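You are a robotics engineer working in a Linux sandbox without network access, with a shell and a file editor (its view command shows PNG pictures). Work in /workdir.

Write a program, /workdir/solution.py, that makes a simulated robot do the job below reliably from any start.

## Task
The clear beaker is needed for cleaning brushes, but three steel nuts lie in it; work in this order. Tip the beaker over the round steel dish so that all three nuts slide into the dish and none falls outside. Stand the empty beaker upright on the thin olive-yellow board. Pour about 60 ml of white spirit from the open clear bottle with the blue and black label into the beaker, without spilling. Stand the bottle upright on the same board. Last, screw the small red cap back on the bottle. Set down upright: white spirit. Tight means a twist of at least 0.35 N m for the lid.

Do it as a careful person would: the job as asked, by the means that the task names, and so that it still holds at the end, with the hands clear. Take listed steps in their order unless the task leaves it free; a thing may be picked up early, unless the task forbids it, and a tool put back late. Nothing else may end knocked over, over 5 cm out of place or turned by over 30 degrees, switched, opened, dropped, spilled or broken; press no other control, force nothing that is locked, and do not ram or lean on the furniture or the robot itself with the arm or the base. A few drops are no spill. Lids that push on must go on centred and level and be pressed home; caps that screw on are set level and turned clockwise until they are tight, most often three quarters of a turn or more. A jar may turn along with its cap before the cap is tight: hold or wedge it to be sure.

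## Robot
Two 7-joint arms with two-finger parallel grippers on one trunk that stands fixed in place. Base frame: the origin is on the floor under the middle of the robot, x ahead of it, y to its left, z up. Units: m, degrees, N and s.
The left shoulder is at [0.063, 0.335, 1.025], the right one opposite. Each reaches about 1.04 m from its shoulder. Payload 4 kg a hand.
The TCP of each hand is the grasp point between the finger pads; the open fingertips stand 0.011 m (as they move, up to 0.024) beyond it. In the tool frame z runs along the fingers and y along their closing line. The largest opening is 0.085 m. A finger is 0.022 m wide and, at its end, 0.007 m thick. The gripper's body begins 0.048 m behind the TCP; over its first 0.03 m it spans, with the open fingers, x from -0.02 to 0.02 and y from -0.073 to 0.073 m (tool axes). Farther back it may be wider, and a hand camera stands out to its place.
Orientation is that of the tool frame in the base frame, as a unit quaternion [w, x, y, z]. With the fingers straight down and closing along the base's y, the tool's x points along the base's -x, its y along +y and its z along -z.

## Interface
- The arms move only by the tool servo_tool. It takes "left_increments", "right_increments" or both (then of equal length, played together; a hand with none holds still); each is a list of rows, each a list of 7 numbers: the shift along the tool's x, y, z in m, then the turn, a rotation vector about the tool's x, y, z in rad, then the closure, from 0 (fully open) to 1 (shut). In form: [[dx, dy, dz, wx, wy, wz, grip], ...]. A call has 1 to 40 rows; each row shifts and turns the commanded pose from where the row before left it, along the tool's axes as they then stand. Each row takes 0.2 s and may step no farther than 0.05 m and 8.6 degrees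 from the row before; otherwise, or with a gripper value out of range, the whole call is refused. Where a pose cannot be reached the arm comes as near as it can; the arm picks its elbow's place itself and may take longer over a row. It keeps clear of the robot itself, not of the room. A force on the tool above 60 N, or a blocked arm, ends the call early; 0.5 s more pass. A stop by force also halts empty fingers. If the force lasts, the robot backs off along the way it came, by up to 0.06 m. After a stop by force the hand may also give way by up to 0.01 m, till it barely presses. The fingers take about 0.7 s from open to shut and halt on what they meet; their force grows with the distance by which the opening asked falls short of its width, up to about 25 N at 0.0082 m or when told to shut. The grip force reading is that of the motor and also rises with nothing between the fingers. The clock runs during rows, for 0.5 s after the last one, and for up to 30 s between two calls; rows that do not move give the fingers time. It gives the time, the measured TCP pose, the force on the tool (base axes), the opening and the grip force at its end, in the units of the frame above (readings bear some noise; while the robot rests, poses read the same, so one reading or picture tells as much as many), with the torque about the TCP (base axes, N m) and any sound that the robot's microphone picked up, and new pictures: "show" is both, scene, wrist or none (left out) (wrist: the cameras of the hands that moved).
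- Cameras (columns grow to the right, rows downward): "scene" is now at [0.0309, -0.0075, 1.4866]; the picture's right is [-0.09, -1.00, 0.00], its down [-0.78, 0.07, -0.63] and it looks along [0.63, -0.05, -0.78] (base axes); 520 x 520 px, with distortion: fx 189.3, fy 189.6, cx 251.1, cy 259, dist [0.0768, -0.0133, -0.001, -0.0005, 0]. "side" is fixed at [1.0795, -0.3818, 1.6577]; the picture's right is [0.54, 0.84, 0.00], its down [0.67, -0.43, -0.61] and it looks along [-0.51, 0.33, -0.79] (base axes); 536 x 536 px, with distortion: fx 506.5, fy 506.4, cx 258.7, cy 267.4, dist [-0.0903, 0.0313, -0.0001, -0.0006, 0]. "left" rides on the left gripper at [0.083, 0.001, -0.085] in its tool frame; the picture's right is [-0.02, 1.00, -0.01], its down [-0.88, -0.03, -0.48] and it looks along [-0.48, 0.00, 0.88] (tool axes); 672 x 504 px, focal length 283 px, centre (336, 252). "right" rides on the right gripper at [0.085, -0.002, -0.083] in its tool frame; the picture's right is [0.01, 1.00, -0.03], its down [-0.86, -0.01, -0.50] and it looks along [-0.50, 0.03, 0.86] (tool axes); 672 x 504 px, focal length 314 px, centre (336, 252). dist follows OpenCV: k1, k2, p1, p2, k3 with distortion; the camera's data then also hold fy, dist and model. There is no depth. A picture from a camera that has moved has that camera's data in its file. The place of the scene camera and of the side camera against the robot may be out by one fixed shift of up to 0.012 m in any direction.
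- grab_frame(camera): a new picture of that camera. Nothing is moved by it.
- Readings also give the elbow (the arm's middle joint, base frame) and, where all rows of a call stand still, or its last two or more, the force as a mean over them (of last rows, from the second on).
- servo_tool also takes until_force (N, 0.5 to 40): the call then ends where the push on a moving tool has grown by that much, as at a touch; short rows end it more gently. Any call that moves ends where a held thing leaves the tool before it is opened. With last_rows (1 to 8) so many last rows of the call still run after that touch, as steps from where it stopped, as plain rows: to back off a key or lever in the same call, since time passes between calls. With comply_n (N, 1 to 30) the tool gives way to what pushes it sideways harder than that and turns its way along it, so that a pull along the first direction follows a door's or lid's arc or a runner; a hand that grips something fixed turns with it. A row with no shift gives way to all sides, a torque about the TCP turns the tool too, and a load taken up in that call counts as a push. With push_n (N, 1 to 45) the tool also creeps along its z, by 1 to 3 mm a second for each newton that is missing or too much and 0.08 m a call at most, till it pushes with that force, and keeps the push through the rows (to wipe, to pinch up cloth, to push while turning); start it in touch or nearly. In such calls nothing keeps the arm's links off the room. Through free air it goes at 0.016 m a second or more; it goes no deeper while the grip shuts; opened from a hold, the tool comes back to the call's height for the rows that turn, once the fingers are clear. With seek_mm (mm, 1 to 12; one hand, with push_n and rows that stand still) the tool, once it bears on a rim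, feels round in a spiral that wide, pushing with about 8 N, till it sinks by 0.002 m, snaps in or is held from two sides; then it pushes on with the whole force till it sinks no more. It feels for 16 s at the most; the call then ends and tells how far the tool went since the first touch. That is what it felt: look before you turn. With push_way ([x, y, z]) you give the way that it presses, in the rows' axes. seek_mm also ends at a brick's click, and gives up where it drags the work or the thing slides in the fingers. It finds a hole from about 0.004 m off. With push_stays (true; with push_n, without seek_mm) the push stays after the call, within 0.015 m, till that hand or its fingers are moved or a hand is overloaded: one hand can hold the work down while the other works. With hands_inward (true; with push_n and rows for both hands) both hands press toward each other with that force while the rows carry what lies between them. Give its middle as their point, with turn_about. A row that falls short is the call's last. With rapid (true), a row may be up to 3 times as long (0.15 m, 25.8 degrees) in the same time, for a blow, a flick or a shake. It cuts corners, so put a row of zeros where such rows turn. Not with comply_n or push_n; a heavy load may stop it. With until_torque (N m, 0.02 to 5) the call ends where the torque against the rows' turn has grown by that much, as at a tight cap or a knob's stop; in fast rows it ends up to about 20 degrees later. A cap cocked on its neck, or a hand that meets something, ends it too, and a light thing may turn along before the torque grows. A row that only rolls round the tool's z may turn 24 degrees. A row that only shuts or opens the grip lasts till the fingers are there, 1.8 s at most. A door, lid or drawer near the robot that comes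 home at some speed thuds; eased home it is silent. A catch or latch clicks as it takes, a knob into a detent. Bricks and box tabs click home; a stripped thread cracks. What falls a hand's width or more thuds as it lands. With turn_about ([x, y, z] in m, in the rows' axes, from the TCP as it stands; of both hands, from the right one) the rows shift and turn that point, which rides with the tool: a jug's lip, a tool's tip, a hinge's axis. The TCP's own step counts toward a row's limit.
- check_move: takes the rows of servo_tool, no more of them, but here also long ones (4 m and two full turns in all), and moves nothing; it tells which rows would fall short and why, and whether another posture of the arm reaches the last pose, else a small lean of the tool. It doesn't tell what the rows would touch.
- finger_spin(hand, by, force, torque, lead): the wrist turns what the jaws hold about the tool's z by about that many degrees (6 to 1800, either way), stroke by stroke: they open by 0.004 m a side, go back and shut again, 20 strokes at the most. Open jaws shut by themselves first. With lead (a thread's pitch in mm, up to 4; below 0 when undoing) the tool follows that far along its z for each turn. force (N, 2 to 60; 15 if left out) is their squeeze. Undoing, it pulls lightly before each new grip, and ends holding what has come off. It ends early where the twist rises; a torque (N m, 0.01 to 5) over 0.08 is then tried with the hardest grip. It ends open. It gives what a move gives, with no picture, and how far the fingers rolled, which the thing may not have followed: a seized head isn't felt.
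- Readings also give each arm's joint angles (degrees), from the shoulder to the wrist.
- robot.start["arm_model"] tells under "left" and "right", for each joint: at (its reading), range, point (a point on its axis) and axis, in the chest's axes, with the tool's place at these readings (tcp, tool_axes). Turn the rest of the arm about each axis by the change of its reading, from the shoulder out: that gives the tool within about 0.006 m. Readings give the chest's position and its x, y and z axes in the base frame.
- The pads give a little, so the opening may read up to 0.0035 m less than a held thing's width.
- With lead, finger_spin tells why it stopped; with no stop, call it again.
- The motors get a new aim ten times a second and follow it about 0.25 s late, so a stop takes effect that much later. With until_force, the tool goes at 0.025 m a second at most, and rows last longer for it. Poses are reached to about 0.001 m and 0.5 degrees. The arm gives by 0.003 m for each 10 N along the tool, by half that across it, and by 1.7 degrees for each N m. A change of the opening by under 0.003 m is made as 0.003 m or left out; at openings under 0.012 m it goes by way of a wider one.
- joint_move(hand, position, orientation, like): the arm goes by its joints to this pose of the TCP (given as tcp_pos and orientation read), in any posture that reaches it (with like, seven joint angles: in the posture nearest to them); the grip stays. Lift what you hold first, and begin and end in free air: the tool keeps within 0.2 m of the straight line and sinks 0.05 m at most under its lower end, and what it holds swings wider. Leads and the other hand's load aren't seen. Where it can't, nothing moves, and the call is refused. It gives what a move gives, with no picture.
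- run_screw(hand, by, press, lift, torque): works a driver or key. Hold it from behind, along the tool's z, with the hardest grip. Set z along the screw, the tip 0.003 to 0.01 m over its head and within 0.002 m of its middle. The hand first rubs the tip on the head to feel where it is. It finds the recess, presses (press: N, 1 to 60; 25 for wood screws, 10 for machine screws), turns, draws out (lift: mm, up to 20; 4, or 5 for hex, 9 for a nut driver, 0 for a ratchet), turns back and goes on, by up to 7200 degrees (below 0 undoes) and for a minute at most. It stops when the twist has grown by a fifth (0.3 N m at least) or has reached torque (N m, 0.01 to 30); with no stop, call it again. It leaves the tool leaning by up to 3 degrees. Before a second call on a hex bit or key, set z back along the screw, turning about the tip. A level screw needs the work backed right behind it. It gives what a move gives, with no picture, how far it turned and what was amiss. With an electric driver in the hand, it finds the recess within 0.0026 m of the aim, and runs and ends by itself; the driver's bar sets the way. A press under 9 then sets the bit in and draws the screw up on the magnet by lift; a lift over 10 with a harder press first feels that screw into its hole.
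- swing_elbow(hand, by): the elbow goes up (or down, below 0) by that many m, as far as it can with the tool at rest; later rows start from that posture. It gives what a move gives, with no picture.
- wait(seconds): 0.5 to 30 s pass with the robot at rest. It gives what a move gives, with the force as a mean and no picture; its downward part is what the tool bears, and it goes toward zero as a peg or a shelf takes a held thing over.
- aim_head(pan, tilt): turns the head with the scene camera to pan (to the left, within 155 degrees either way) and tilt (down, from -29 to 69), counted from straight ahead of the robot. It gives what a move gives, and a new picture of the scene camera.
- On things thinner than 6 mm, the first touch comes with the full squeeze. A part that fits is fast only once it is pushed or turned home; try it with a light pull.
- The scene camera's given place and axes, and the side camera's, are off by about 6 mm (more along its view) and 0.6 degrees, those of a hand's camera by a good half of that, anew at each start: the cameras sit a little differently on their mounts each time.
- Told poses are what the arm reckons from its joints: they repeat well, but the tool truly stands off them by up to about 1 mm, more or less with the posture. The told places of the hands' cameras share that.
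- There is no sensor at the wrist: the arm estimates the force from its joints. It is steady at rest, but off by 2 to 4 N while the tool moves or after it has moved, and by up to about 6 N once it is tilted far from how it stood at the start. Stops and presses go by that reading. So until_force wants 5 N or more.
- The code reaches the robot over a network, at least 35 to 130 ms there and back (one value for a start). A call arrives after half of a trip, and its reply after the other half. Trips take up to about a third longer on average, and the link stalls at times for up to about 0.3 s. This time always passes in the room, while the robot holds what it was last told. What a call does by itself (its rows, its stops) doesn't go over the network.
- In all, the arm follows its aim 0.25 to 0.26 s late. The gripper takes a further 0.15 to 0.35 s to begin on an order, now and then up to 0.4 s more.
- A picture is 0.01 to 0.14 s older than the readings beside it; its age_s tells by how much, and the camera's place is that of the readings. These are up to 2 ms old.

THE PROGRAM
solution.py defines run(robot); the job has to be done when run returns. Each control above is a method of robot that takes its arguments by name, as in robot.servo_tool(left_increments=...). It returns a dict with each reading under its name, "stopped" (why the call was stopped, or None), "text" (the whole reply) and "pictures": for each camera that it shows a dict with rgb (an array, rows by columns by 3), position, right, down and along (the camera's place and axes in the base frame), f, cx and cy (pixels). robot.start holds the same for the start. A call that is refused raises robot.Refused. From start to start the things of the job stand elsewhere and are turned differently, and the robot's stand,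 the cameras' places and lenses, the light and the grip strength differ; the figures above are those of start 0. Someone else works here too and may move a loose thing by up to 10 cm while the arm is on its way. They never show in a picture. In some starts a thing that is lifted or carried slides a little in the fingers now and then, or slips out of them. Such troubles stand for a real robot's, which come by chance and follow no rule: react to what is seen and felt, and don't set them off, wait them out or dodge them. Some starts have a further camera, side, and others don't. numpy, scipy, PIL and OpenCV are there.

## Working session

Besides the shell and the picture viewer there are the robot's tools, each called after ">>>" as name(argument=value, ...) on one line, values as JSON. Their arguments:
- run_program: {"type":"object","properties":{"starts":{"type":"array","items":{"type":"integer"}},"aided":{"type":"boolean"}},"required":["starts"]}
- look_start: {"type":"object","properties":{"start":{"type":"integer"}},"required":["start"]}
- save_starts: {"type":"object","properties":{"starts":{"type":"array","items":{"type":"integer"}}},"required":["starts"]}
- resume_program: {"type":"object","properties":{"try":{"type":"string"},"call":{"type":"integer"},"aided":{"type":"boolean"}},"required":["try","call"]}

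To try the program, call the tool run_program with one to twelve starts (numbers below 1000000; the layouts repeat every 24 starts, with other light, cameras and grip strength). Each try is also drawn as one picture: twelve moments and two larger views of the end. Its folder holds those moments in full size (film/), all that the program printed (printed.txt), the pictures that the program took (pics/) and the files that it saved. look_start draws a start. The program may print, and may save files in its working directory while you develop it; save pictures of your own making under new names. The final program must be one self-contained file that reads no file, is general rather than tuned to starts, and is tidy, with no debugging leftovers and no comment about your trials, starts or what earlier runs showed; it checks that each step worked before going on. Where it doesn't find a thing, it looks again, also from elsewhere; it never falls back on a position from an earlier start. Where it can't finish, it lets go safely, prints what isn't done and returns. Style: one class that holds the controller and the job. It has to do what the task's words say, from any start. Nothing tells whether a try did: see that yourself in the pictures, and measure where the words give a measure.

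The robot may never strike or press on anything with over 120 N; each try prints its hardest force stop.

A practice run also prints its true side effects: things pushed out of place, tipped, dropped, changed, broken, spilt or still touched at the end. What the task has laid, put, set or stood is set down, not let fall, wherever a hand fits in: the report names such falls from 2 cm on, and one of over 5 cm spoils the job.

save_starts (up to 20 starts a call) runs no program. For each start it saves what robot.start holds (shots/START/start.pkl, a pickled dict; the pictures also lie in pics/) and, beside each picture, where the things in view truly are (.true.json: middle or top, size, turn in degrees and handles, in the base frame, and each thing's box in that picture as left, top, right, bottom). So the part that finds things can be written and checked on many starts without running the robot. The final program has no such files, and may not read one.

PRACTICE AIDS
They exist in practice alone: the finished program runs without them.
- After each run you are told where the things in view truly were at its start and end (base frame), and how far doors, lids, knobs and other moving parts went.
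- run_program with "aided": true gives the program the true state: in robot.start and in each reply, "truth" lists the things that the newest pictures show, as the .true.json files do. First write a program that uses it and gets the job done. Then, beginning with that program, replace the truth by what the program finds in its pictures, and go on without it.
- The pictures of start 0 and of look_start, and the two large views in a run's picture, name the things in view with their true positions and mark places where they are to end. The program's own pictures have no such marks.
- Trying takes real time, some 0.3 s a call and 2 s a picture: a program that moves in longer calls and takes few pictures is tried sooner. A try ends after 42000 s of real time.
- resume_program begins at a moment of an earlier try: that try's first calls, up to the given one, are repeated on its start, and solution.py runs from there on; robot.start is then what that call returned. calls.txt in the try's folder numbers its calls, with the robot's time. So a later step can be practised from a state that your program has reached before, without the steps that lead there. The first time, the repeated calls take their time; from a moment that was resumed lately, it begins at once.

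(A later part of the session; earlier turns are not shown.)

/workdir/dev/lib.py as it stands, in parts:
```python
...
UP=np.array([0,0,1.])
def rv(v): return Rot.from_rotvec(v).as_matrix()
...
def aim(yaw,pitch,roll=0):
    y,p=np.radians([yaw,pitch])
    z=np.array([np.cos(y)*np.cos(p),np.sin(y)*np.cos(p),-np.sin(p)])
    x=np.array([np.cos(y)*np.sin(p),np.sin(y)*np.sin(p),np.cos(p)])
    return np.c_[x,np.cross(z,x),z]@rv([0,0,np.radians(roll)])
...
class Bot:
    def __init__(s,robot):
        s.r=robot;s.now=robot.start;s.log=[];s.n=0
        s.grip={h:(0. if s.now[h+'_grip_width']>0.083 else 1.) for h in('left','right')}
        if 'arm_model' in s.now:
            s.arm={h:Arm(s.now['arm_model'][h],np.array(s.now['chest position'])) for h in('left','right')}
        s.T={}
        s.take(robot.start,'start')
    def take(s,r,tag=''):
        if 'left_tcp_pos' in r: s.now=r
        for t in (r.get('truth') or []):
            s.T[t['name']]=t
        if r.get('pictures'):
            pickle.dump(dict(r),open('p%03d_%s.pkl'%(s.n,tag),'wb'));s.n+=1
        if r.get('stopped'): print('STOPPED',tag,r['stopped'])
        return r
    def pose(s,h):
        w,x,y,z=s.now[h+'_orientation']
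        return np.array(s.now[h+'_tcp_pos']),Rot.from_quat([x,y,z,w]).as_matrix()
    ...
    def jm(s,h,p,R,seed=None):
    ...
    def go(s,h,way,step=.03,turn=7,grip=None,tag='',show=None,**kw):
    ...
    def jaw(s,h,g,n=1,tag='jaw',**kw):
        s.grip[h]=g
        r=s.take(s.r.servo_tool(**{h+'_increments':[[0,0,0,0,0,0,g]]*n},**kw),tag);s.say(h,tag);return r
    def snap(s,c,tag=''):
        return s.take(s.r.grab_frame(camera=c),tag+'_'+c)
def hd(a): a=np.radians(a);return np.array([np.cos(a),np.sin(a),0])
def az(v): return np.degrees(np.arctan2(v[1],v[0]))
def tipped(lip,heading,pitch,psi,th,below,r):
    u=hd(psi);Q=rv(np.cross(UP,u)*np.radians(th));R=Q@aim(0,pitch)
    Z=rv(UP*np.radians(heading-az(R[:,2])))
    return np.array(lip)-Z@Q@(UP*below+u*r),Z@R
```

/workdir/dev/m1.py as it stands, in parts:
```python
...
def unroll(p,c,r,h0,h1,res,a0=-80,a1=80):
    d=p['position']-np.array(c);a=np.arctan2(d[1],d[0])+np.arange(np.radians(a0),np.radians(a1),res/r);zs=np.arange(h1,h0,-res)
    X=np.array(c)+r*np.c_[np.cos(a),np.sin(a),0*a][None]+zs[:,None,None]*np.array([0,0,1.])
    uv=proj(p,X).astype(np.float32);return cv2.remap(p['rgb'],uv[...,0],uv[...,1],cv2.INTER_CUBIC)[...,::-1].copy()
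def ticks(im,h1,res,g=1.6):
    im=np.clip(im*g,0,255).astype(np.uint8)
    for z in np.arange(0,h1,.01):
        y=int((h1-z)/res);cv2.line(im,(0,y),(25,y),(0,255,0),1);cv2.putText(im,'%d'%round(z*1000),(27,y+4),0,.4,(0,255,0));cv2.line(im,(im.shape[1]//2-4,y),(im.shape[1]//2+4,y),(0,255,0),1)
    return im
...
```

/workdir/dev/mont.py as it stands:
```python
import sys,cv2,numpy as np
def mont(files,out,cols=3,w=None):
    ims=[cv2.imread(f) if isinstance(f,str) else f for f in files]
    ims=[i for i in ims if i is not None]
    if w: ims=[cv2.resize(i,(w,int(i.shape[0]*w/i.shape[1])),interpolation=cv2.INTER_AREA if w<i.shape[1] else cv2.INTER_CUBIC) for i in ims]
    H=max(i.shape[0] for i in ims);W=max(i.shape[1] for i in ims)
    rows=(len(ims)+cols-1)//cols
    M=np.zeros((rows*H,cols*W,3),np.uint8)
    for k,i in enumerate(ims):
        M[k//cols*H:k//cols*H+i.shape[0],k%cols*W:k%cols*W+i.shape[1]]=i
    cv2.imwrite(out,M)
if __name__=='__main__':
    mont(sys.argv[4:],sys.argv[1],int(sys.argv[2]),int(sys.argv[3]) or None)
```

View /tmp/a.png

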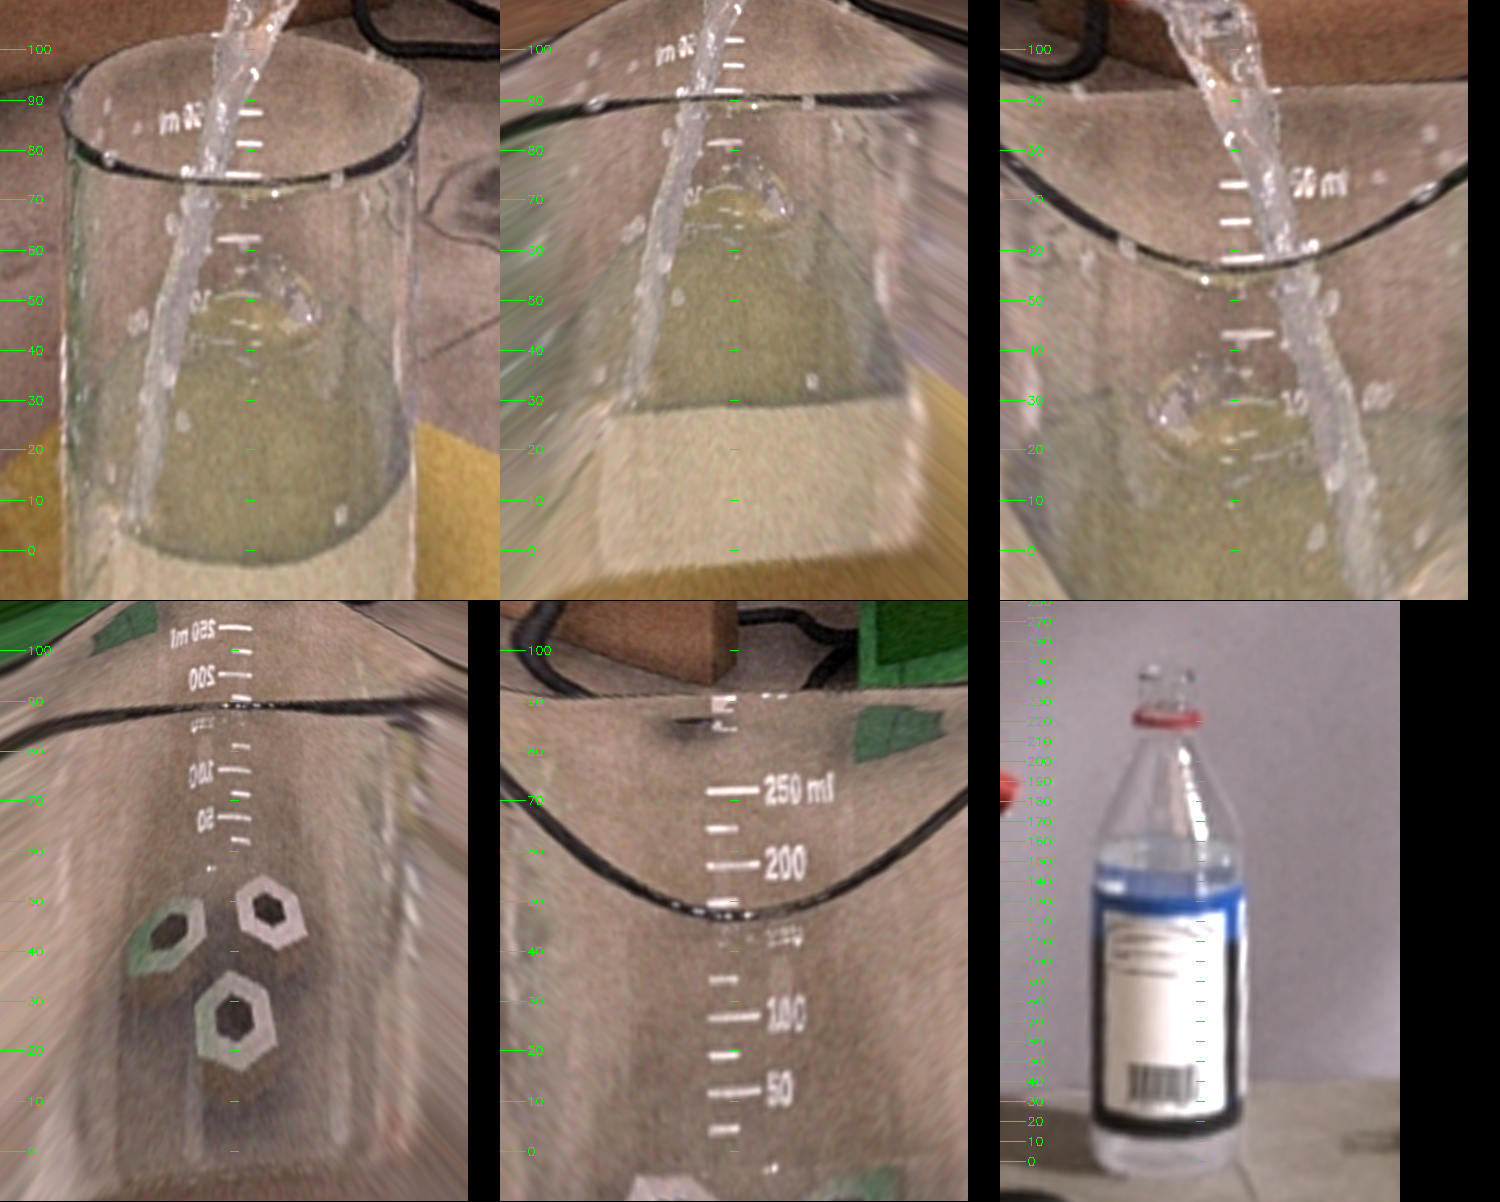

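```bash
cd /workdir; cat > dev/e5.py <<'E'
def run(robot):
    b=Bot(robot);T=b.T;SR=np.array([.06,-.335,0]);SL=np.array([.06,.335,0])
    pb=np.array([.667,-.087,.757])
    h=az(pb-.14*hd(100)-SR)
    P=lambda th,z,s:tipped(pb+[0,0,z]-s*hd(h+90),h,10,70,th,.143,.012)
    t0=time.time()
    b.go('right',[P(85,.108,.015)],turn=.5,tag='p85')
    for i in range(12):
        b.take(robot.wait(seconds=1.5));b.snap('left','h%d'%i);print(b.now['clock'],b.now['right_ft_force'],b.now['right_wrist_torque'],b.now.get('heard'),round(time.time()-t0))
    b.go('right',[P(75,.125,.015)],turn=2,tag='p75');b.snap('left','back')
    b.take(robot.wait(seconds=2));b.snap('left','rest')
    print(round(time.time()-t0))
E
cat dev/lib.py dev/e5.py > solution.py
```

```text
(no output)
```

>>> resume_program(try="007_start2", call=36)

```text
start 2: the program ran to its end; ended at 116 s after 29 calls; force stops 0; side effects: white spirit tipped; white spirit broken; white spirit is still touched; picture: runs/008_start2/film.png
truly, at the start (base frame, m): lab beaker middle [0.665, 0.081, 0.8], turned 76.0 degrees; steel parts dish middle [0.633, 0.302, 0.774], turned 74.0 degrees; painted hardboard offcut middle [0.611, -0.109, 0.755], turned -67.0 degrees; white spirit bottle middle [0.731, -0.397, 0.874], turned 146.0 degrees
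truly, at the end (base frame, m): lab beaker middle [0.667, -0.087, 0.804], turned 69.0 degrees; steel parts dish middle [0.633, 0.302, 0.774], turned 74.0 degrees; steel nut middle [0.604, 0.298, 0.771], turned 97.0 degrees; steel nut middle [0.591, 0.322, 0.771], turned -65.0 degrees; steel nut middle [0.613, 0.327, 0.771], turned 24.0 degrees; painted hardboard offcut middle [0.611, -0.109, 0.755], turned -67.0 degrees; white spirit bottle middle [0.705, -0.218, 0.86], turned -168.0 degrees; lid middle [0.573, -0.333, 0.764], turned -144.0 degrees; extractor plug middle [0.905, -0.311, 0.868], turned -91.0 degrees; drill plug middle [0.91, -0.092, 0.868], turned -91.0 degrees; extractor cord middle [0.947, -0.242, 0.765]; extractor switch middle [0.84, 0.1, 1.042], turned to -0.0 degrees (shut 0.0, open 50.0); filter cartridge middle [1.078, -0.147, 0.798], turned -132.0 degrees; filter door middle [0.858, 0.218, 0.954], turned to 0.0 degrees (shut 0.0, open 110.0); dust drawer middle [0.897, 0.21, 0.825], slid to 0.0 (shut 0.0, open 0.09); filter cartridge middle [0.917, 0.209, 0.935], turned -91.0 degrees
truly, parts that move: extractor switch turns from 0 (shut) to 50 (open) degrees: -0 at the start, -0 to -0 on the way, -0 at the end; extractor fan turns from 0 (shut) to 360 (open) degrees: 0 at the start, 0 to 0 on the way, 0 at the end; dust drawer slides from 0 (shut) to 90 (open) mm: 0 at the start, 0 to 0 on the way, 0 at the end; filter door turns from 0 (shut) to 110 (open) degrees: 0 at the start, 0 to 0 on the way, 0 at the end
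p85 err [-0.     -0.0001  0.0004] 0.10 t=85.1 right [0.7156, -0.2378, 0.8649] F [2.3, 0.2, -1.0] T [-0.14, 0.19, -0.06] w 0.0521 33.2 q [-13.9, 56.9, -28.5, 119.8, -2.1, -61.7, 113.9] {'heard': 'crack'}
87.2 [2.4, 0.1, -0.7] [-0.13, 0.2, -0.06] None 468
89.3 [2.3, 0.2, -0.6] [-0.13, 0.19, -0.05] None 689
91.4 [2.3, 0.1, -0.5] [-0.13, 0.19, -0.04] None 904
93.5 [2.3, 0.0, -0.4] [-0.13, 0.21, -0.04] None 1101
95.6 [2.4, 0.0, -0.4] [-0.13, 0.2, -0.02] None 1298
97.7 [2.4, 0.1, -0.3] [-0.14, 0.21, -0.05] None 1495
99.8 [2.4, 0.0, -0.3] [-0.13, 0.2, -0.03] None 1688
101.9 [2.5, -0.1, -0.3] [-0.12, 0.21, -0.02] None 1890
104.0 [2.4, 0.0, -0.4] [-0.13, 0.19, -0.04] None 2101
106.1 [2.4, 0.0, -0.3] [-0.14, 0.19, -0.04] None 2311
108.2 [2.4, 0.0, -0.2] [-0.13, 0.21, -0.04] None 2528
110.3 [2.4, 0.0, -0.3] [-0.13, 0.2, -0.05] None 2745
p75 err [-0.0001  0.0004  0.0001] 0.37 t=112.9 right [0.7057, -0.2379, 0.8567] F [2.7, 0.0, 1.0] T [-0.12, 0.4, 0.08] w 0.0521 32.1 q [-16.1, 58.5, -31.8, 121.1, -3.1, -62.5, 107.1] {}
3102
```

```bash
cd /workdir; python3 - <<'E'
import sys,glob,cv2
sys.path.insert(0,'dev')
from m1 import *
fs=sorted(glob.glob('runs/008_start2/p*_left.pkl'))
P=[pickle.load(open(f,'rb'))['pictures']['left'] for f in fs]
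mont([np.clip(p['rgb'][130:390,255:445,::-1]*1.5,0,255).astype(np.uint8) for p in P],'/tmp/a.png',7,280)
mont([ticks(unroll(p,[.667,-.087,.757],.0335,-.01,.04,.00033),.04,.00033) for p in P],'/tmp/b.png',7,280)
cv2.imwrite('/tmp/a.png',np.vstack([cv2.imread('/tmp/a.png'),cv2.imread('/tmp/b.png')]))
E
```

```text
(no output)
```

View /tmp/a.png

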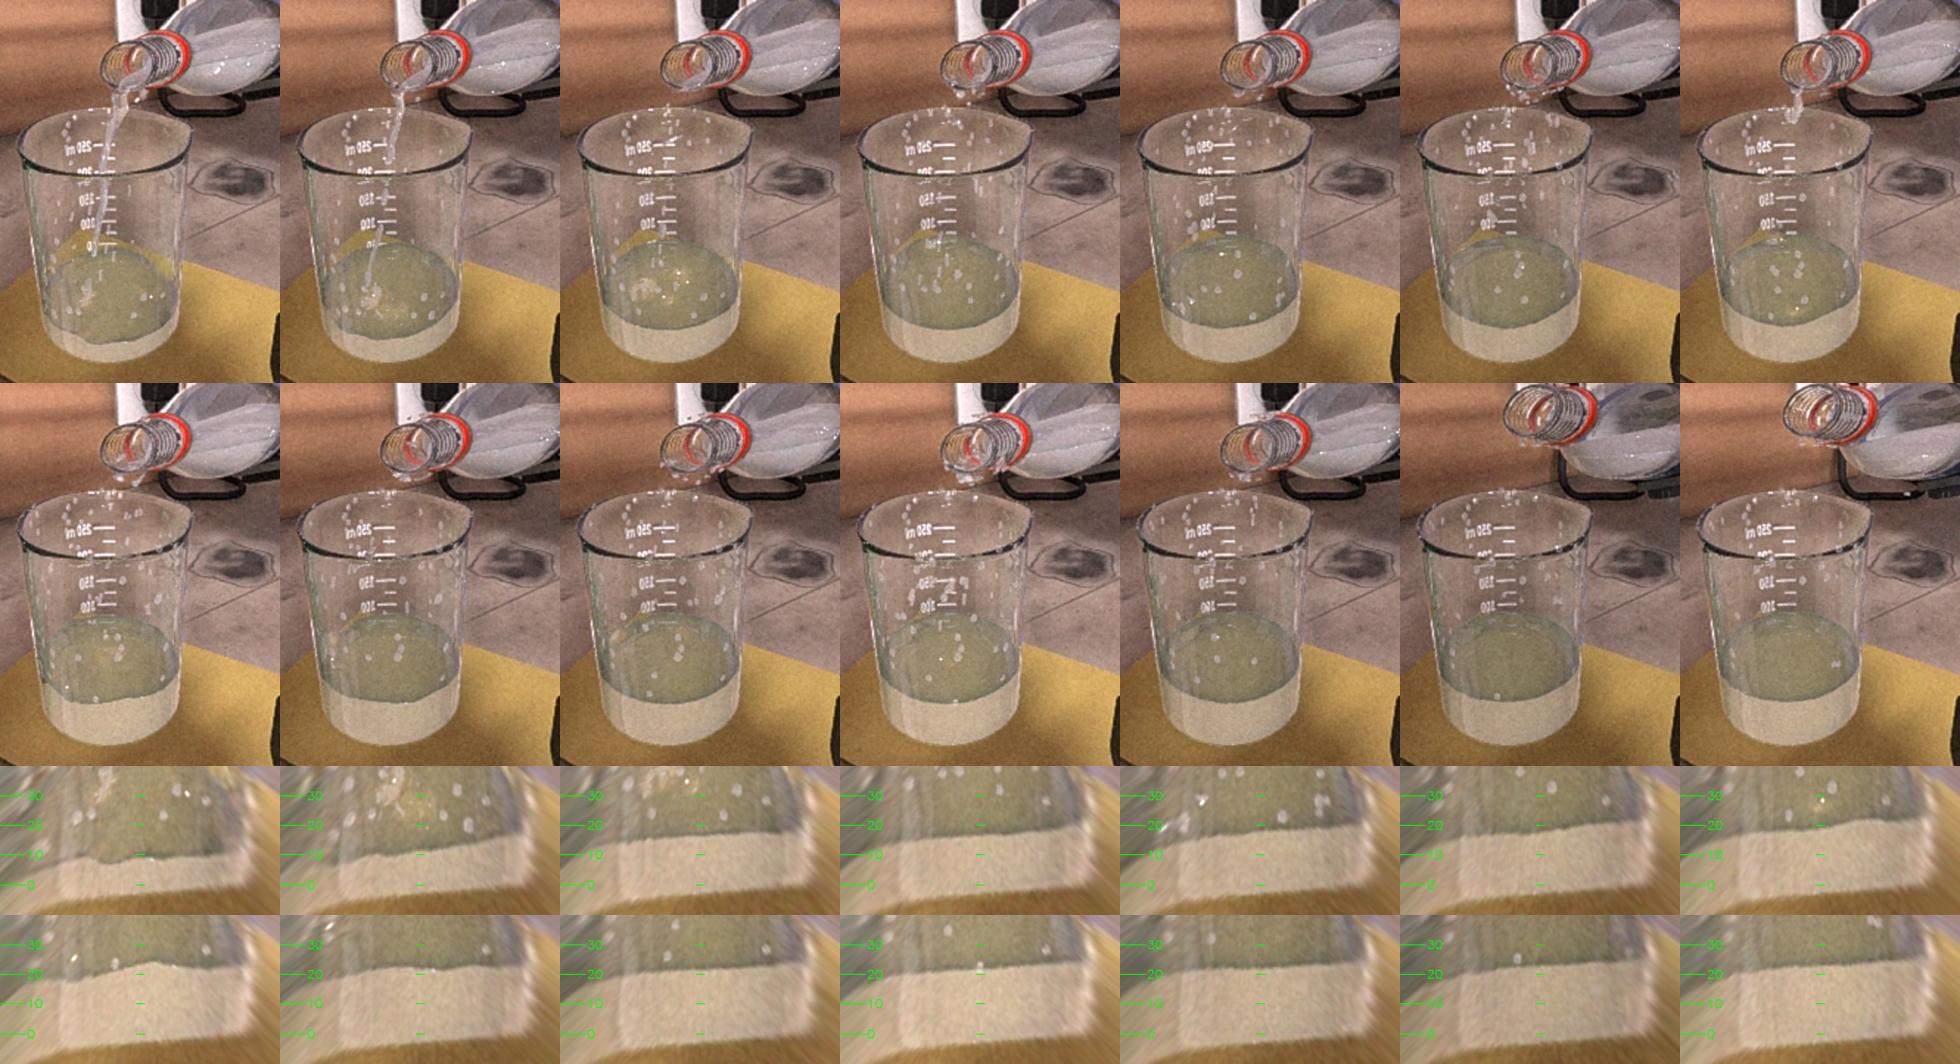

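```bash
cd /workdir
sed -i "s/s.grip={h:(0. if s.now\[h+'_grip_width'\]>0.083 else 1.) for h in('left','right')}/s.grip={h:(0. if s.now[h+'_grip_width']>0.083 else 1. if s.now[h+'_grip_force']>25 else 1-(s.now[h+'_grip_width']-s.now[h+'_grip_force']*.0002)\/.085) for h in('left','right')}/" dev/lib.py; grep -n "s.grip={" dev/lib.py
cat > dev/e6.py <<'E'
def run(robot):
    t0=time.time();print('wall',t0)
    b=Bot(robot);T=b.T
    SL=np.array([.06,.335,0]);SR=np.array([.06,-.335,0])
    b.jm('left',[.48,.30,1.10],aim(-10,50));b.jm('right',[.48,-.25,1.10],aim(10,50))
    for i in range(8):
        b.snap('right')
        if 'lid' in T: break
    z0=T['lab beaker']['foot_top_z'][0]
    bd=T['painted hardboard offcut'];c=np.array(bd['centre']);c[2]=z0+.004;a=hd(bd['yaw']+90)
    if a@(c-SR)<0:a=-a
    pt=c-.06*a
    bt=np.array(T['white spirit bottle']['centre']);yaw=az(bt-SR);f=hd(yaw);R=aim(yaw,15);g=np.r_[bt[:2],z0+.10]
    b.go('right',[(g-.10*f+[0,0,.1],aim(yaw,35)),(g-.08*f,R)],tag='bpre',show='wrist')
    b.go('right',[(g,R)],step=.015,tag='bat')
    b.jaw('right',1-.065/.085,5)
    y2=az(pt-SR)+(30 if np.linalg.norm((pt-SR)[:2])<.66 else 0);R2=aim(y2,15)
    b.go('right',[(g+[0,0,.035],R),(pt+[0,0,.13],R2),(pt+[0,0,.106],R2)],step=.015,tag='carry')
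    b.go('right',[(pt+[0,0,.092],R2)],step=.002,tag='down',until_force=8)
    b.jaw('right',0)
    p,_=b.pose('right')
    b.go('right',[(p-.07*hd(y2),R2),(p-.08*hd(y2)+[0,0,.12],aim(y2,35))],step=.015,tag='away',show='wrist')
    pt[:2]=T['white spirit bottle']['centre'][:2]
    cp=np.array(T['lid']['centre']);pitch=90 if np.linalg.norm((pt-SR)[:2])<.64 else 52
    Rc=aim(az(cp-SR),pitch);cp[2]=z0+(.026 if pitch==90 else .027)
    b.go('right',[(cp+[0,0,.2],Rc),(cp+[0,0,.06],Rc)],tag='cpre',show='wrist')
    yl=az(pt-SL)+15;Rl=aim(yl,12);g=pt+[0,0,.085]
    b.go('left',[(g-.08*hd(yl)+[0,0,.13],aim(yl,25)),(g-.08*hd(yl),Rl)],tag='lpre',show='wrist')
    b.go('left',[(g,Rl)],step=.015,tag='lat')
    b.jaw('left',1-.065/.085,5)
    cp[:2]=T['lid']['centre'][:2]
    b.go('right',[(cp+[0,0,.04],Rc),(cp,Rc)],step=.012,tag='cat',grip=.35,show='wrist')
    b.jaw('right',1,show='wrist')
    Rn=aim(az(pt-SR)+40,pitch)
    top=pt+[0,0,.243+cp[2]-z0]
    b.go('right',[(cp+[0,0,.29],Rc),(top+[0,0,.04],Rn)],tag='over',show='both')
    print(T['lid'],T['white spirit bottle'],time.time()-t0)
E
cat dev/lib.py dev/e6.py > solution.py
```

```text
43:        s.grip={h:(0. if s.now[h+'_grip_width']>0.083 else 1. if s.now[h+'_grip_force']>25 else 1-(s.now[h+'_grip_width']-s.now[h+'_grip_force']*.0002)/.085) for h in('left','right')}
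```

>>> run_program(starts=[2,17], aided=true)

```text
start 2: the program ran to its end; ended at 56 s after 17 calls; force stops 0; side effects: white spirit is still touched; white spirit/cap is still touched; picture: runs/009_start2/film.png
truly, at the start (base frame, m): lab beaker middle [0.665, 0.081, 0.8], turned 76.0 degrees; steel parts dish middle [0.633, 0.302, 0.774], turned 74.0 degrees; painted hardboard offcut middle [0.611, -0.109, 0.755], turned -67.0 degrees; white spirit bottle middle [0.731, -0.397, 0.874], turned 146.0 degrees
truly, at the end (base frame, m): lab beaker middle [0.665, 0.081, 0.8], turned 76.0 degrees; steel parts dish middle [0.633, 0.302, 0.774], turned 74.0 degrees; painted hardboard offcut middle [0.611, -0.109, 0.755], turned -67.0 degrees; white spirit bottle middle [0.558, -0.133, 0.878], turned -157.0 degrees; lid middle [0.558, -0.131, 1.051], turned -82.0 degrees; drill plug middle [0.91, -0.092, 0.868], turned -91.0 degrees; extractor switch middle [0.84, 0.1, 1.042], turned to -0.0 degrees (shut 0.0, open 50.0); extractor plug middle [0.905, -0.311, 0.868], turned -91.0 degrees; extractor cord middle [0.947, -0.242, 0.765]
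truly, parts that move: filter door turns from 0 (shut) to 110 (open) degrees: 0 at the start, 0 to 0 on the way, 0 at the end; extractor switch turns from 0 (shut) to 50 (open) degrees: -0 at the start, -0 to -0 on the way, -0 at the end
 4.8] T [-0.12, -0.03, -0.33] w 0.0675 13.3 q [-18.0, 59.9, -16.3, 118.2, 0.4, -71.5, 14.8] {}
carry err [-0.0006 -0.0002 -0.0021] 0.24 t=28.6 right [0.5552, -0.1326, 0.8609] F [4.1, -1.9, 0.6] T [-0.48, 0.2, 0.62] w 0.0675 13.1 q [-21.4, 59.7, -18.4, 129.4, 57.7, -64.8, 15.6] {}
STOPPED down stopped in row 5 (right hand): the force on the tool changed by as much as was asked; the commanded pose now lies on the row's line, as far along as the tool got
down err [0.0008 0.0002 0.0091] 0.25 t=30.3 right [0.5566, -0.1322, 0.8581] F [4.3, -0.6, 0.1] T [-0.42, 0.1, 0.49] w 0.0675 13.0 q [-21.3, 60.1, -18.5, 129.0, 57.6, -64.7, 15.6] {}
jaw t=31.6 right [0.5559, -0.1331, 0.8579] F [4.7, -2.0, 2.6] T [-0.22, 0.07, 0.67] w 0.0851 0.0 q [-21.4, 60.1, -18.4, 129.1, 57.7, -64.8, 15.8] {}
away err [0.0004 0.     0.0001] 0.51 t=35.0 right [0.5073, -0.1963, 0.978] F [2.8, 0.8, 0.6] T [-0.19, -0.03, 0.15] w 0.0851 0.0 q [-29.2, 20.0, -20.4, 129.3, 91.6, -40.3, -40.2] {}
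cpre err [0.001  0.0004 0.0001] 0.11 t=39.1 right [0.574, -0.3326, 0.8391] F [0.0, -0.1, 1.8] T [0.0, 0.08, 0.17] w 0.0851 0.1 q [27.5, 47.4, 48.9, 90.4, 140.4, -60.7, -147.5] {}
lpre err [-0.0006 -0.0001  0.0007] 0.27 t=45.1 left [0.4859, -0.0943, 0.8427] F [4.5, -1.7, -2.3] T [-0.23, -0.07, -0.09] w 0.0851 0.0 q [-90.9, -73.4, -136.6, 125.6, -25.9, -63.8, -43.2] {}
lat err [ 0.0005  0.0002 -0.001 ] 0.33 t=46.8 left [0.5575, -0.1318, 0.841] F [4.1, -2.0, -3.2] T [-0.22, -0.2, 0.14] w 0.0851 0.1 q [-97.6, -73.6, -134.4, 112.8, -21.0, -55.5, -40.6] {}
jaw t=49.0 left [0.5568, -0.1321, 0.8423] F [4.6, 0.9, 0.8] T [-0.13, 0.02, -0.38] w 0.0675 10.9 q [-97.5, -73.5, -134.3, 112.9, -21.1, -55.6, -40.7] {}
cat err [-0.0004 -0.0002  0.0001] 0.01 t=50.7 right [0.5726, -0.3332, 0.7791] F [-0.5, 1.6, 1.6] T [-0.12, -0.04, 0.07] w 0.0552 0.1 q [25.5, 52.3, 44.8, 93.0, 136.1, -53.6, -144.4] {}
jaw t=52.1 right [0.5723, -0.3333, 0.7792] F [-0.5, 1.4, 2.1] T [-0.1, -0.04, 0.07] w 0.0344 40.6 q [25.6, 52.2, 44.8, 93.1, 136.1, -53.6, -144.3] {}
over err [0.0002 0.0001 0.0007] 0.34 t=56.4 right [0.5572, -0.1319, 1.0667] F [-1.8, -1.8, 2.2] T [0.32, -0.4, 0.08] w 0.0344 41.3 q [43.4, 35.3, 45.0, 60.7, 155.9, -92.4, -122.8] {}
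{'name': 'lid', 'centre': [0.557, -0.131, 1.051], 'size': [0.035, 0.035, 0.022], 'yaw': -82.0, 'tilt': 0, 'foot_top_z': [1.04, 1.062]} {'name': 'white spirit bottle', 'centre': [0.558, -0.133, 0.878], 'size': [0.076, 0.076, 0.243], 'yaw': -157.0, 'tilt': 0, 'foot_top_z': [0.757, 1.0]} 73.2893898487091

start 17: the program ran to its end; ended at 54 s after 17 calls; force stops 0; side effects: white spirit is still touched; white spirit/cap is still touched; picture: runs/009_start17/film.png
truly, at the start (base frame, m): lab beaker middle [0.613, 0.01, 0.811], turned -105.0 degrees; steel parts dish middle [0.695, 0.306, 0.784], turned -114.0 degrees; steel nut middle [0.628, 0.004, 0.771], turned -105.0 degrees; painted hardboard offcut middle [0.775, -0.183, 0.765], turned 162.0 degrees; white spirit bottle middle [0.798, -0.416, 0.885], turned 56.0 degrees
truly, at the end (base frame, m): lab beaker middle [0.613, 0.01, 0.811], turned -105.0 degrees; steel parts dish middle [0.695, 0.306, 0.784], turned -114.0 degrees; painted hardboard offcut middle [0.775, -0.183, 0.765], turned 162.0 degrees; white spirit bottle middle [0.76, -0.238, 0.889], turned 73.0 degrees; lid middle [0.76, -0.239, 1.061], turned 4.0 degrees; extractor plug middle [0.973, -0.316, 0.878], turned -91.0 degrees; drill plug middle [0.976, -0.096, 0.878], turned -91.0 degrees; extractor cord middle [1.014, -0.247, 0.776]; extractor switch middle [0.905, 0.095, 1.053], turned to -0.0 degrees (shut 0.0, open 50.0); extractor fan middle [0.988, 0.033, 0.963], turned to 0.0 degrees (shut 0.0, open 360.0); filter cartridge middle [1.143, -0.19, 0.808], turned -95.0 degrees
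truly, parts that move: extractor switch turns from 0 (shut) to 50 (open) degrees: -0 at the start, -0 to -0 on the way, -0 at the end; extractor fan turns from 0 (shut) to 360 (open) degrees: 0 at the start, 0 to 0 on the way, 0 at the end
, -0.416, 0.8633] F [2.2, 1.9, 2.1] T [-0.12, 0.25, -0.49] w 0.0692 13.1 q [-18.8, 60.6, -17.7, 105.6, -0.8, -59.9, 16.4] {}
carry err [-0.0006  0.0002 -0.001 ] 0.58 t=27.0 right [0.7559, -0.2399, 0.872] F [3.8, 1.4, -1.9] T [0.15, 0.73, 0.36] w 0.0688 12.7 q [-9.1, 58.8, -22.6, 113.6, -0.5, -64.2, 19.7] {}
STOPPED down stopped in row 7 (right hand): the force on the tool changed by as much as was asked; the commanded pose now lies on the row's line, as far along as the tool got
down err [0.0006 0.0004 0.0082] 0.20 t=29.0 right [0.7571, -0.2397, 0.8672] F [2.2, 1.4, 0.9] T [0.16, 0.53, 0.29] w 0.0688 12.5 q [-8.7, 59.9, -22.1, 113.2, -0.2, -65.4, 19.8] {}
jaw t=30.2 right [0.7571, -0.2397, 0.8673] F [2.8, 1.4, 1.7] T [0.1, 0.55, 0.28] w 0.0851 0.0 q [-8.7, 59.9, -22.2, 113.2, -0.2, -65.4, 19.8] {}
away err [-0.0012 -0.0005 -0.0004] 0.31 t=33.6 right [0.6766, -0.251, 0.9869] F [4.8, 1.7, 0.7] T [-0.07, 0.81, -0.07] w 0.0851 0.0 q [-6.8, 25.5, -18.4, 116.8, -21.6, -17.9, 25.7] {}
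cpre err [ 0.0013  0.0004 -0.    ] 0.23 t=36.0 right [0.6423, -0.3566, 0.85] F [1.8, 2.4, 1.1] T [-0.22, 0.38, 0.05] w 0.0851 0.0 q [-11.4, 35.8, -11.8, 115.9, -32.3, -10.9, 35.8] {}
lpre err [-0.0002 -0.     -0.0008] 0.10 t=42.4 left [0.6859, -0.206, 0.8512] F [-0.1, -0.1, 1.8] T [0.73, 0.1, -0.05] w 0.0851 0.1 q [38.5, 69.1, -19.3, 83.5, 152.1, 59.0, -150.2] {}
lat err [ 0.0004  0.001  -0.0003] 0.23 t=44.2 left [0.7594, -0.238, 0.8517] F [-0.7, -0.8, 0.4] T [0.53, 0.03, 0.04] w 0.0851 0.1 q [37.9, 74.6, -18.5, 64.4, 149.7, 46.1, -143.2] {}
jaw t=46.2 left [0.7586, -0.2386, 0.8523] F [-0.6, -3.1, 3.5] T [0.58, 0.21, 0.13] w 0.0688 12.5 q [37.8, 74.6, -18.6, 64.6, 150.1, 46.2, -143.5] {}
cat err [-0.0002  0.0005 -0.0002] 0.07 t=48.0 right [0.6408, -0.3565, 0.7898] F [2.7, 1.6, 0.7] T [-0.22, 0.61, 0.11] w 0.0551 0.1 q [-15.9, 45.3, -18.1, 117.3, -25.9, -21.9, 32.8] {}
jaw t=49.7 right [0.6405, -0.3566, 0.79] F [2.8, 1.6, 0.7] T [-0.21, 0.61, 0.1] w 0.034 28.6 q [-15.9, 45.3, -18.1, 117.4, -25.8, -21.9, 32.7] {}
over err [ 0.0004 -0.0004 -0.0005] 0.47 t=54.1 right [0.7594, -0.2394, 1.0765] F [1.5, -1.7, -1.5] T [0.17, 0.22, 0.24] w 0.034 28.4 q [-3.7, 38.4, 3.4, 57.9, -36.2, 63.9, 64.8] {}
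{'name': 'lid', 'centre': [0.76, -0.239, 1.061], 'size': [0.035, 0.035, 0.022], 'yaw': 4.0, 'tilt': 0, 'foot_top_z': [1.05, 1.072]} {'name': 'white spirit bottle', 'centre': [0.76, -0.238, 0.889], 'size': [0.076, 0.076, 0.243], 'yaw': 73.0, 'tilt': 0, 'foot_top_z': [0.767, 1.01]} 71.53664922714233
```

```bash
cd /workdir; ls runs; for d in runs/009* runs/010*; do cut -c1-250 $d/printed.txt; done
```

```text
003_start2
004_start2
005_start2
006_start2
007_start2
008_start2
009_start17
009_start2
wall 1799084832.3965404
jm left [ -2. -10.  -1. 119. -14.  32.  21.] 3.4245668638237086e-06
jm right [ 12.  -9.   1. 118.   2.  31.  -2.] 3.492633482367714e-06
bpre err [0.0005 0.0003 0.001 ] 0.32 t=18.8 right [0.719, -0.407, 0.864] F [2.7, 3.0, 2.7] T [-0.09, 0.76, -0.1] w 0.0851 0.2 q [-20.8, 58.8, -18.6, 120.5, 0.2, -72.4, 16.1] {}
bat err [-0.0006  0.0009 -0.0005] 0.32 t=20.6 right [0.7974, -0.4151, 0.8625] F [3.5, 3.1, -0.1] T [-0.15, 0.33, -0.39] w 0.0851 0.0 q [-18.8, 60.6, -17.7, 105.5, -0.8, -59.6, 16.4] {}
jaw t=22.6 right [0.7966, -0.416, 0.8633] F [2.2, 1.9, 2.1] T [-0.12, 0.25, -0.49] w 0.0692 13.1 q [-18.8, 60.6, -17.7, 105.6, -0.8, -59.9, 16.4] {}
carry err [-0.0006  0.0002 -0.001 ] 0.58 t=27.0 right [0.7559, -0.2399, 0.872] F [3.8, 1.4, -1.9] T [0.15, 0.73, 0.36] w 0.0688 12.7 q [-9.1, 58.8, -22.6, 113.6, -0.5, -64.2, 19.7] {}
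STOPPED down stopped in row 7 (right hand): the force on the tool changed by as much as was asked; the commanded pose now lies on the row's line, as far along as the tool got
down err [0.0006 0.0004 0.0082] 0.20 t=29.0 right [0.7571, -0.2397, 0.8672] F [2.2, 1.4, 0.9] T [0.16, 0.53, 0.29] w 0.0688 12.5 q [-8.7, 59.9, -22.1, 113.2, -0.2, -65.4, 19.8] {}
jaw t=30.2 right [0.7571, -0.2397, 0.8673] F [2.8, 1.4, 1.7] T [0.1, 0.55, 0.28] w 0.0851 0.0 q [-8.7, 59.9, -22.2, 113.2, -0.2, -65.4, 19.8] {}
away err [-0.0012 -0.0005 -0.0004] 0.31 t=33.6 right [0.6766, -0.251, 0.9869] F [4.8, 1.7, 0.7] T [-0.07, 0.81, -0.07] w 0.0851 0.0 q [-6.8, 25.5, -18.4, 116.8, -21.6, -17.9, 25.7] {}
cpre err [ 0.0013  0.0004 -0.    ] 0.23 t=36.0 right [0.6423, -0.3566, 0.85] F [1.8, 2.4, 1.1] T [-0.22, 0.38, 0.05] w 0.0851 0.0 q [-11.4, 35.8, -11.8, 115.9, -32.3, -10.9, 35.8] {}
lpre err [-0.0002 -0.     -0.0008] 0.10 t=42.4 left [0.6859, -0.206, 0.8512] F [-0.1, -0.1, 1.8] T [0.73, 0.1, -0.05] w 0.0851 0.1 q [38.5, 69.1, -19.3, 83.5, 152.1, 59.0, -150.2] {}
lat err [ 0.0004  0.001  -0.0003] 0.23 t=44.2 left [0.7594, -0.238, 0.8517] F [-0.7, -0.8, 0.4] T [0.53, 0.03, 0.04] w 0.0851 0.1 q [37.9, 74.6, -18.5, 64.4, 149.7, 46.1, -143.2] {}
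jaw t=46.2 left [0.7586, -0.2386, 0.8523] F [-0.6, -3.1, 3.5] T [0.58, 0.21, 0.13] w 0.0688 12.5 q [37.8, 74.6, -18.6, 64.6, 150.1, 46.2, -143.5] {}
cat err [-0.0002  0.0005 -0.0002] 0.07 t=48.0 right [0.6408, -0.3565, 0.7898] F [2.7, 1.6, 0.7] T [-0.22, 0.61, 0.11] w 0.0551 0.1 q [-15.9, 45.3, -18.1, 117.3, -25.9, -21.9, 32.8] {}
jaw t=49.7 right [0.6405, -0.3566, 0.79] F [2.8, 1.6, 0.7] T [-0.21, 0.61, 0.1] w 0.034 28.6 q [-15.9, 45.3, -18.1, 117.4, -25.8, -21.9, 32.7] {}
over err [ 0.0004 -0.0004 -0.0005] 0.47 t=54.1 right [0.7594, -0.2394, 1.0765] F [1.5, -1.7, -1.5] T [0.17, 0.22, 0.24] w 0.034 28.4 q [-3.7, 38.4, 3.4, 57.9, -36.2, 63.9, 64.8] {}
{'name': 'lid', 'centre': [0.76, -0.239, 1.061], 'size': [0.035, 0.035, 0.022], 'yaw': 4.0, 'tilt': 0, 'foot_top_z': [1.05, 1.072]} {'name': 'white spirit bottle', 'centre': [0.76, -0.238, 0.889], 'size': [0.076, 0.076, 0.243], 'yaw': 73.0, 'tilt': 0
wall 1799084829.145225
jm left [ -2. -10.  -1. 119. -14.  32.  21.] 3.4347797110793995e-06
jm right [ 12.  -9.   1. 118.   2.  31.  -2.] 1.081890435379209e-06
bpre err [-0.0011 -0.0007 -0.0012] 0.37 t=18.8 right [0.6502, -0.3903, 0.8518] F [3.3, 1.2, 3.0] T [-0.12, 0.24, -0.19] w 0.0851 0.0 q [-18.6, 61.2, -15.4, 132.7, 2.0, -87.0, 14.1] {}
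bat err [0.0009 0.0004 0.0009] 0.31 t=20.6 right [0.7319, -0.3966, 0.8539] F [3.1, 1.3, 2.9] T [-0.11, 0.17, -0.26] w 0.0851 0.1 q [-17.9, 60.2, -16.2, 118.0, 0.4, -71.8, 14.8] {}
jaw t=22.7 right [0.7311, -0.3968, 0.8545] F [2.1, 1.7, 4.8] T [-0.12, -0.03, -0.33] w 0.0675 13.3 q [-18.0, 59.9, -16.3, 118.2, 0.4, -71.5, 14.8] {}
carry err [-0.0006 -0.0002 -0.0021] 0.24 t=28.6 right [0.5552, -0.1326, 0.8609] F [4.1, -1.9, 0.6] T [-0.48, 0.2, 0.62] w 0.0675 13.1 q [-21.4, 59.7, -18.4, 129.4, 57.7, -64.8, 15.6] {}
STOPPED down stopped in row 5 (right hand): the force on the tool changed by as much as was asked; the commanded pose now lies on the row's line, as far along as the tool got
down err [0.0008 0.0002 0.0091] 0.25 t=30.3 right [0.5566, -0.1322, 0.8581] F [4.3, -0.6, 0.1] T [-0.42, 0.1, 0.49] w 0.0675 13.0 q [-21.3, 60.1, -18.5, 129.0, 57.6, -64.7, 15.6] {}
jaw t=31.6 right [0.5559, -0.1331, 0.8579] F [4.7, -2.0, 2.6] T [-0.22, 0.07, 0.67] w 0.0851 0.0 q [-21.4, 60.1, -18.4, 129.1, 57.7, -64.8, 15.8] {}
away err [0.0004 0.     0.0001] 0.51 t=35.0 right [0.5073, -0.1963, 0.978] F [2.8, 0.8, 0.6] T [-0.19, -0.03, 0.15] w 0.0851 0.0 q [-29.2, 20.0, -20.4, 129.3, 91.6, -40.3, -40.2] {}
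cpre err [0.001  0.0004 0.0001] 0.11 t=39.1 right [0.574, -0.3326, 0.8391] F [0.0, -0.1, 1.8] T [0.0, 0.08, 0.17] w 0.0851 0.1 q [27.5, 47.4, 48.9, 90.4, 140.4, -60.7, -147.5] {}
lpre err [-0.0006 -0.0001  0.0007] 0.27 t=45.1 left [0.4859, -0.0943, 0.8427] F [4.5, -1.7, -2.3] T [-0.23, -0.07, -0.09] w 0.0851 0.0 q [-90.9, -73.4, -136.6, 125.6, -25.9, -63.8, -43.2] {}
lat err [ 0.0005  0.0002 -0.001 ] 0.33 t=46.8 left [0.5575, -0.1318, 0.841] F [4.1, -2.0, -3.2] T [-0.22, -0.2, 0.14] w 0.0851 0.1 q [-97.6, -73.6, -134.4, 112.8, -21.0, -55.5, -40.6] {}
jaw t=49.0 left [0.5568, -0.1321, 0.8423] F [4.6, 0.9, 0.8] T [-0.13, 0.02, -0.38] w 0.0675 10.9 q [-97.5, -73.5, -134.3, 112.9, -21.1, -55.6, -40.7] {}
cat err [-0.0004 -0.0002  0.0001] 0.01 t=50.7 right [0.5726, -0.3332, 0.7791] F [-0.5, 1.6, 1.6] T [-0.12, -0.04, 0.07] w 0.0552 0.1 q [25.5, 52.3, 44.8, 93.0, 136.1, -53.6, -144.4] {}
jaw t=52.1 right [0.5723, -0.3333, 0.7792] F [-0.5, 1.4, 2.1] T [-0.1, -0.04, 0.07] w 0.0344 40.6 q [25.6, 52.2, 44.8, 93.1, 136.1, -53.6, -144.3] {}
over err [0.0002 0.0001 0.0007] 0.34 t=56.4 right [0.5572, -0.1319, 1.0667] F [-1.8, -1.8, 2.2] T [0.32, -0.4, 0.08] w 0.0344 41.3 q [43.4, 35.3, 45.0, 60.7, 155.9, -92.4, -122.8] {}
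{'name': 'lid', 'centre': [0.557, -0.131, 1.051], 'size': [0.035, 0.035, 0.022], 'yaw': -82.0, 'tilt': 0, 'foot_top_z': [1.04, 1.062]} {'name': 'white spirit bottle', 'centre': [0.558, -0.133, 0.878], 'size': [0.076, 0.076, 0.243], 'yaw': -157.0, 'ticut: 'runs/010*/printed.txt': No such file or directory
```

```bash
cd /workdir; cat > dev/e7.py <<'E'
def run(robot):
    b=Bot(robot);T=b.T;b.grip['right']=1.;b.say=lambda *a:None
    def rep(tag):
        n=b.now;L=[t for t in n.get('truth',[]) if t['name']=='lid'];B=T.get('white spirit bottle',{})
        print(tag,n['right_tcp_pos'],n['right_ft_force'],'Tz',n['right_wrist_torque'][2],'L',n['left_wrist_torque'][2],n['right_grip_width'],n.get('heard',''),[(l['centre'],l['yaw'],l['tilt']) for l in L],B.get('yaw'))
    p,R=b.pose('right')
    b.go('right',[(p-[0,0,.032],R)],step=.01);rep('near')
    b.go('right',[(p-[0,0,.07],R)],step=.002,until_force=7,show='wrist');rep('on')
    for stroke in range(8):
        stop=False
        for k in range(2):
            p,R=b.pose('right')
            r=b.go('right',[(p-[0,0,.0003],rv(-UP*np.radians(40))@R)],turn=6,until_torque=.8);rep('turn%d'%stroke)
            if r['stopped']: stop=True;break
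        if stop: break
        b.jaw('right',.45,show='wrist');rep('open')
        p,R=b.pose('right')
        b.go('right',[(p,rv(UP*np.radians(80))@R)],turn=8)
        b.jaw('right',1);rep('shut')
    b.take(robot.wait(seconds=1));rep('rest')
    b.jaw('right',.45,show='both');rep('open')
E
cat dev/lib.py dev/e7.py > solution.py
```

```text
(no output)
```

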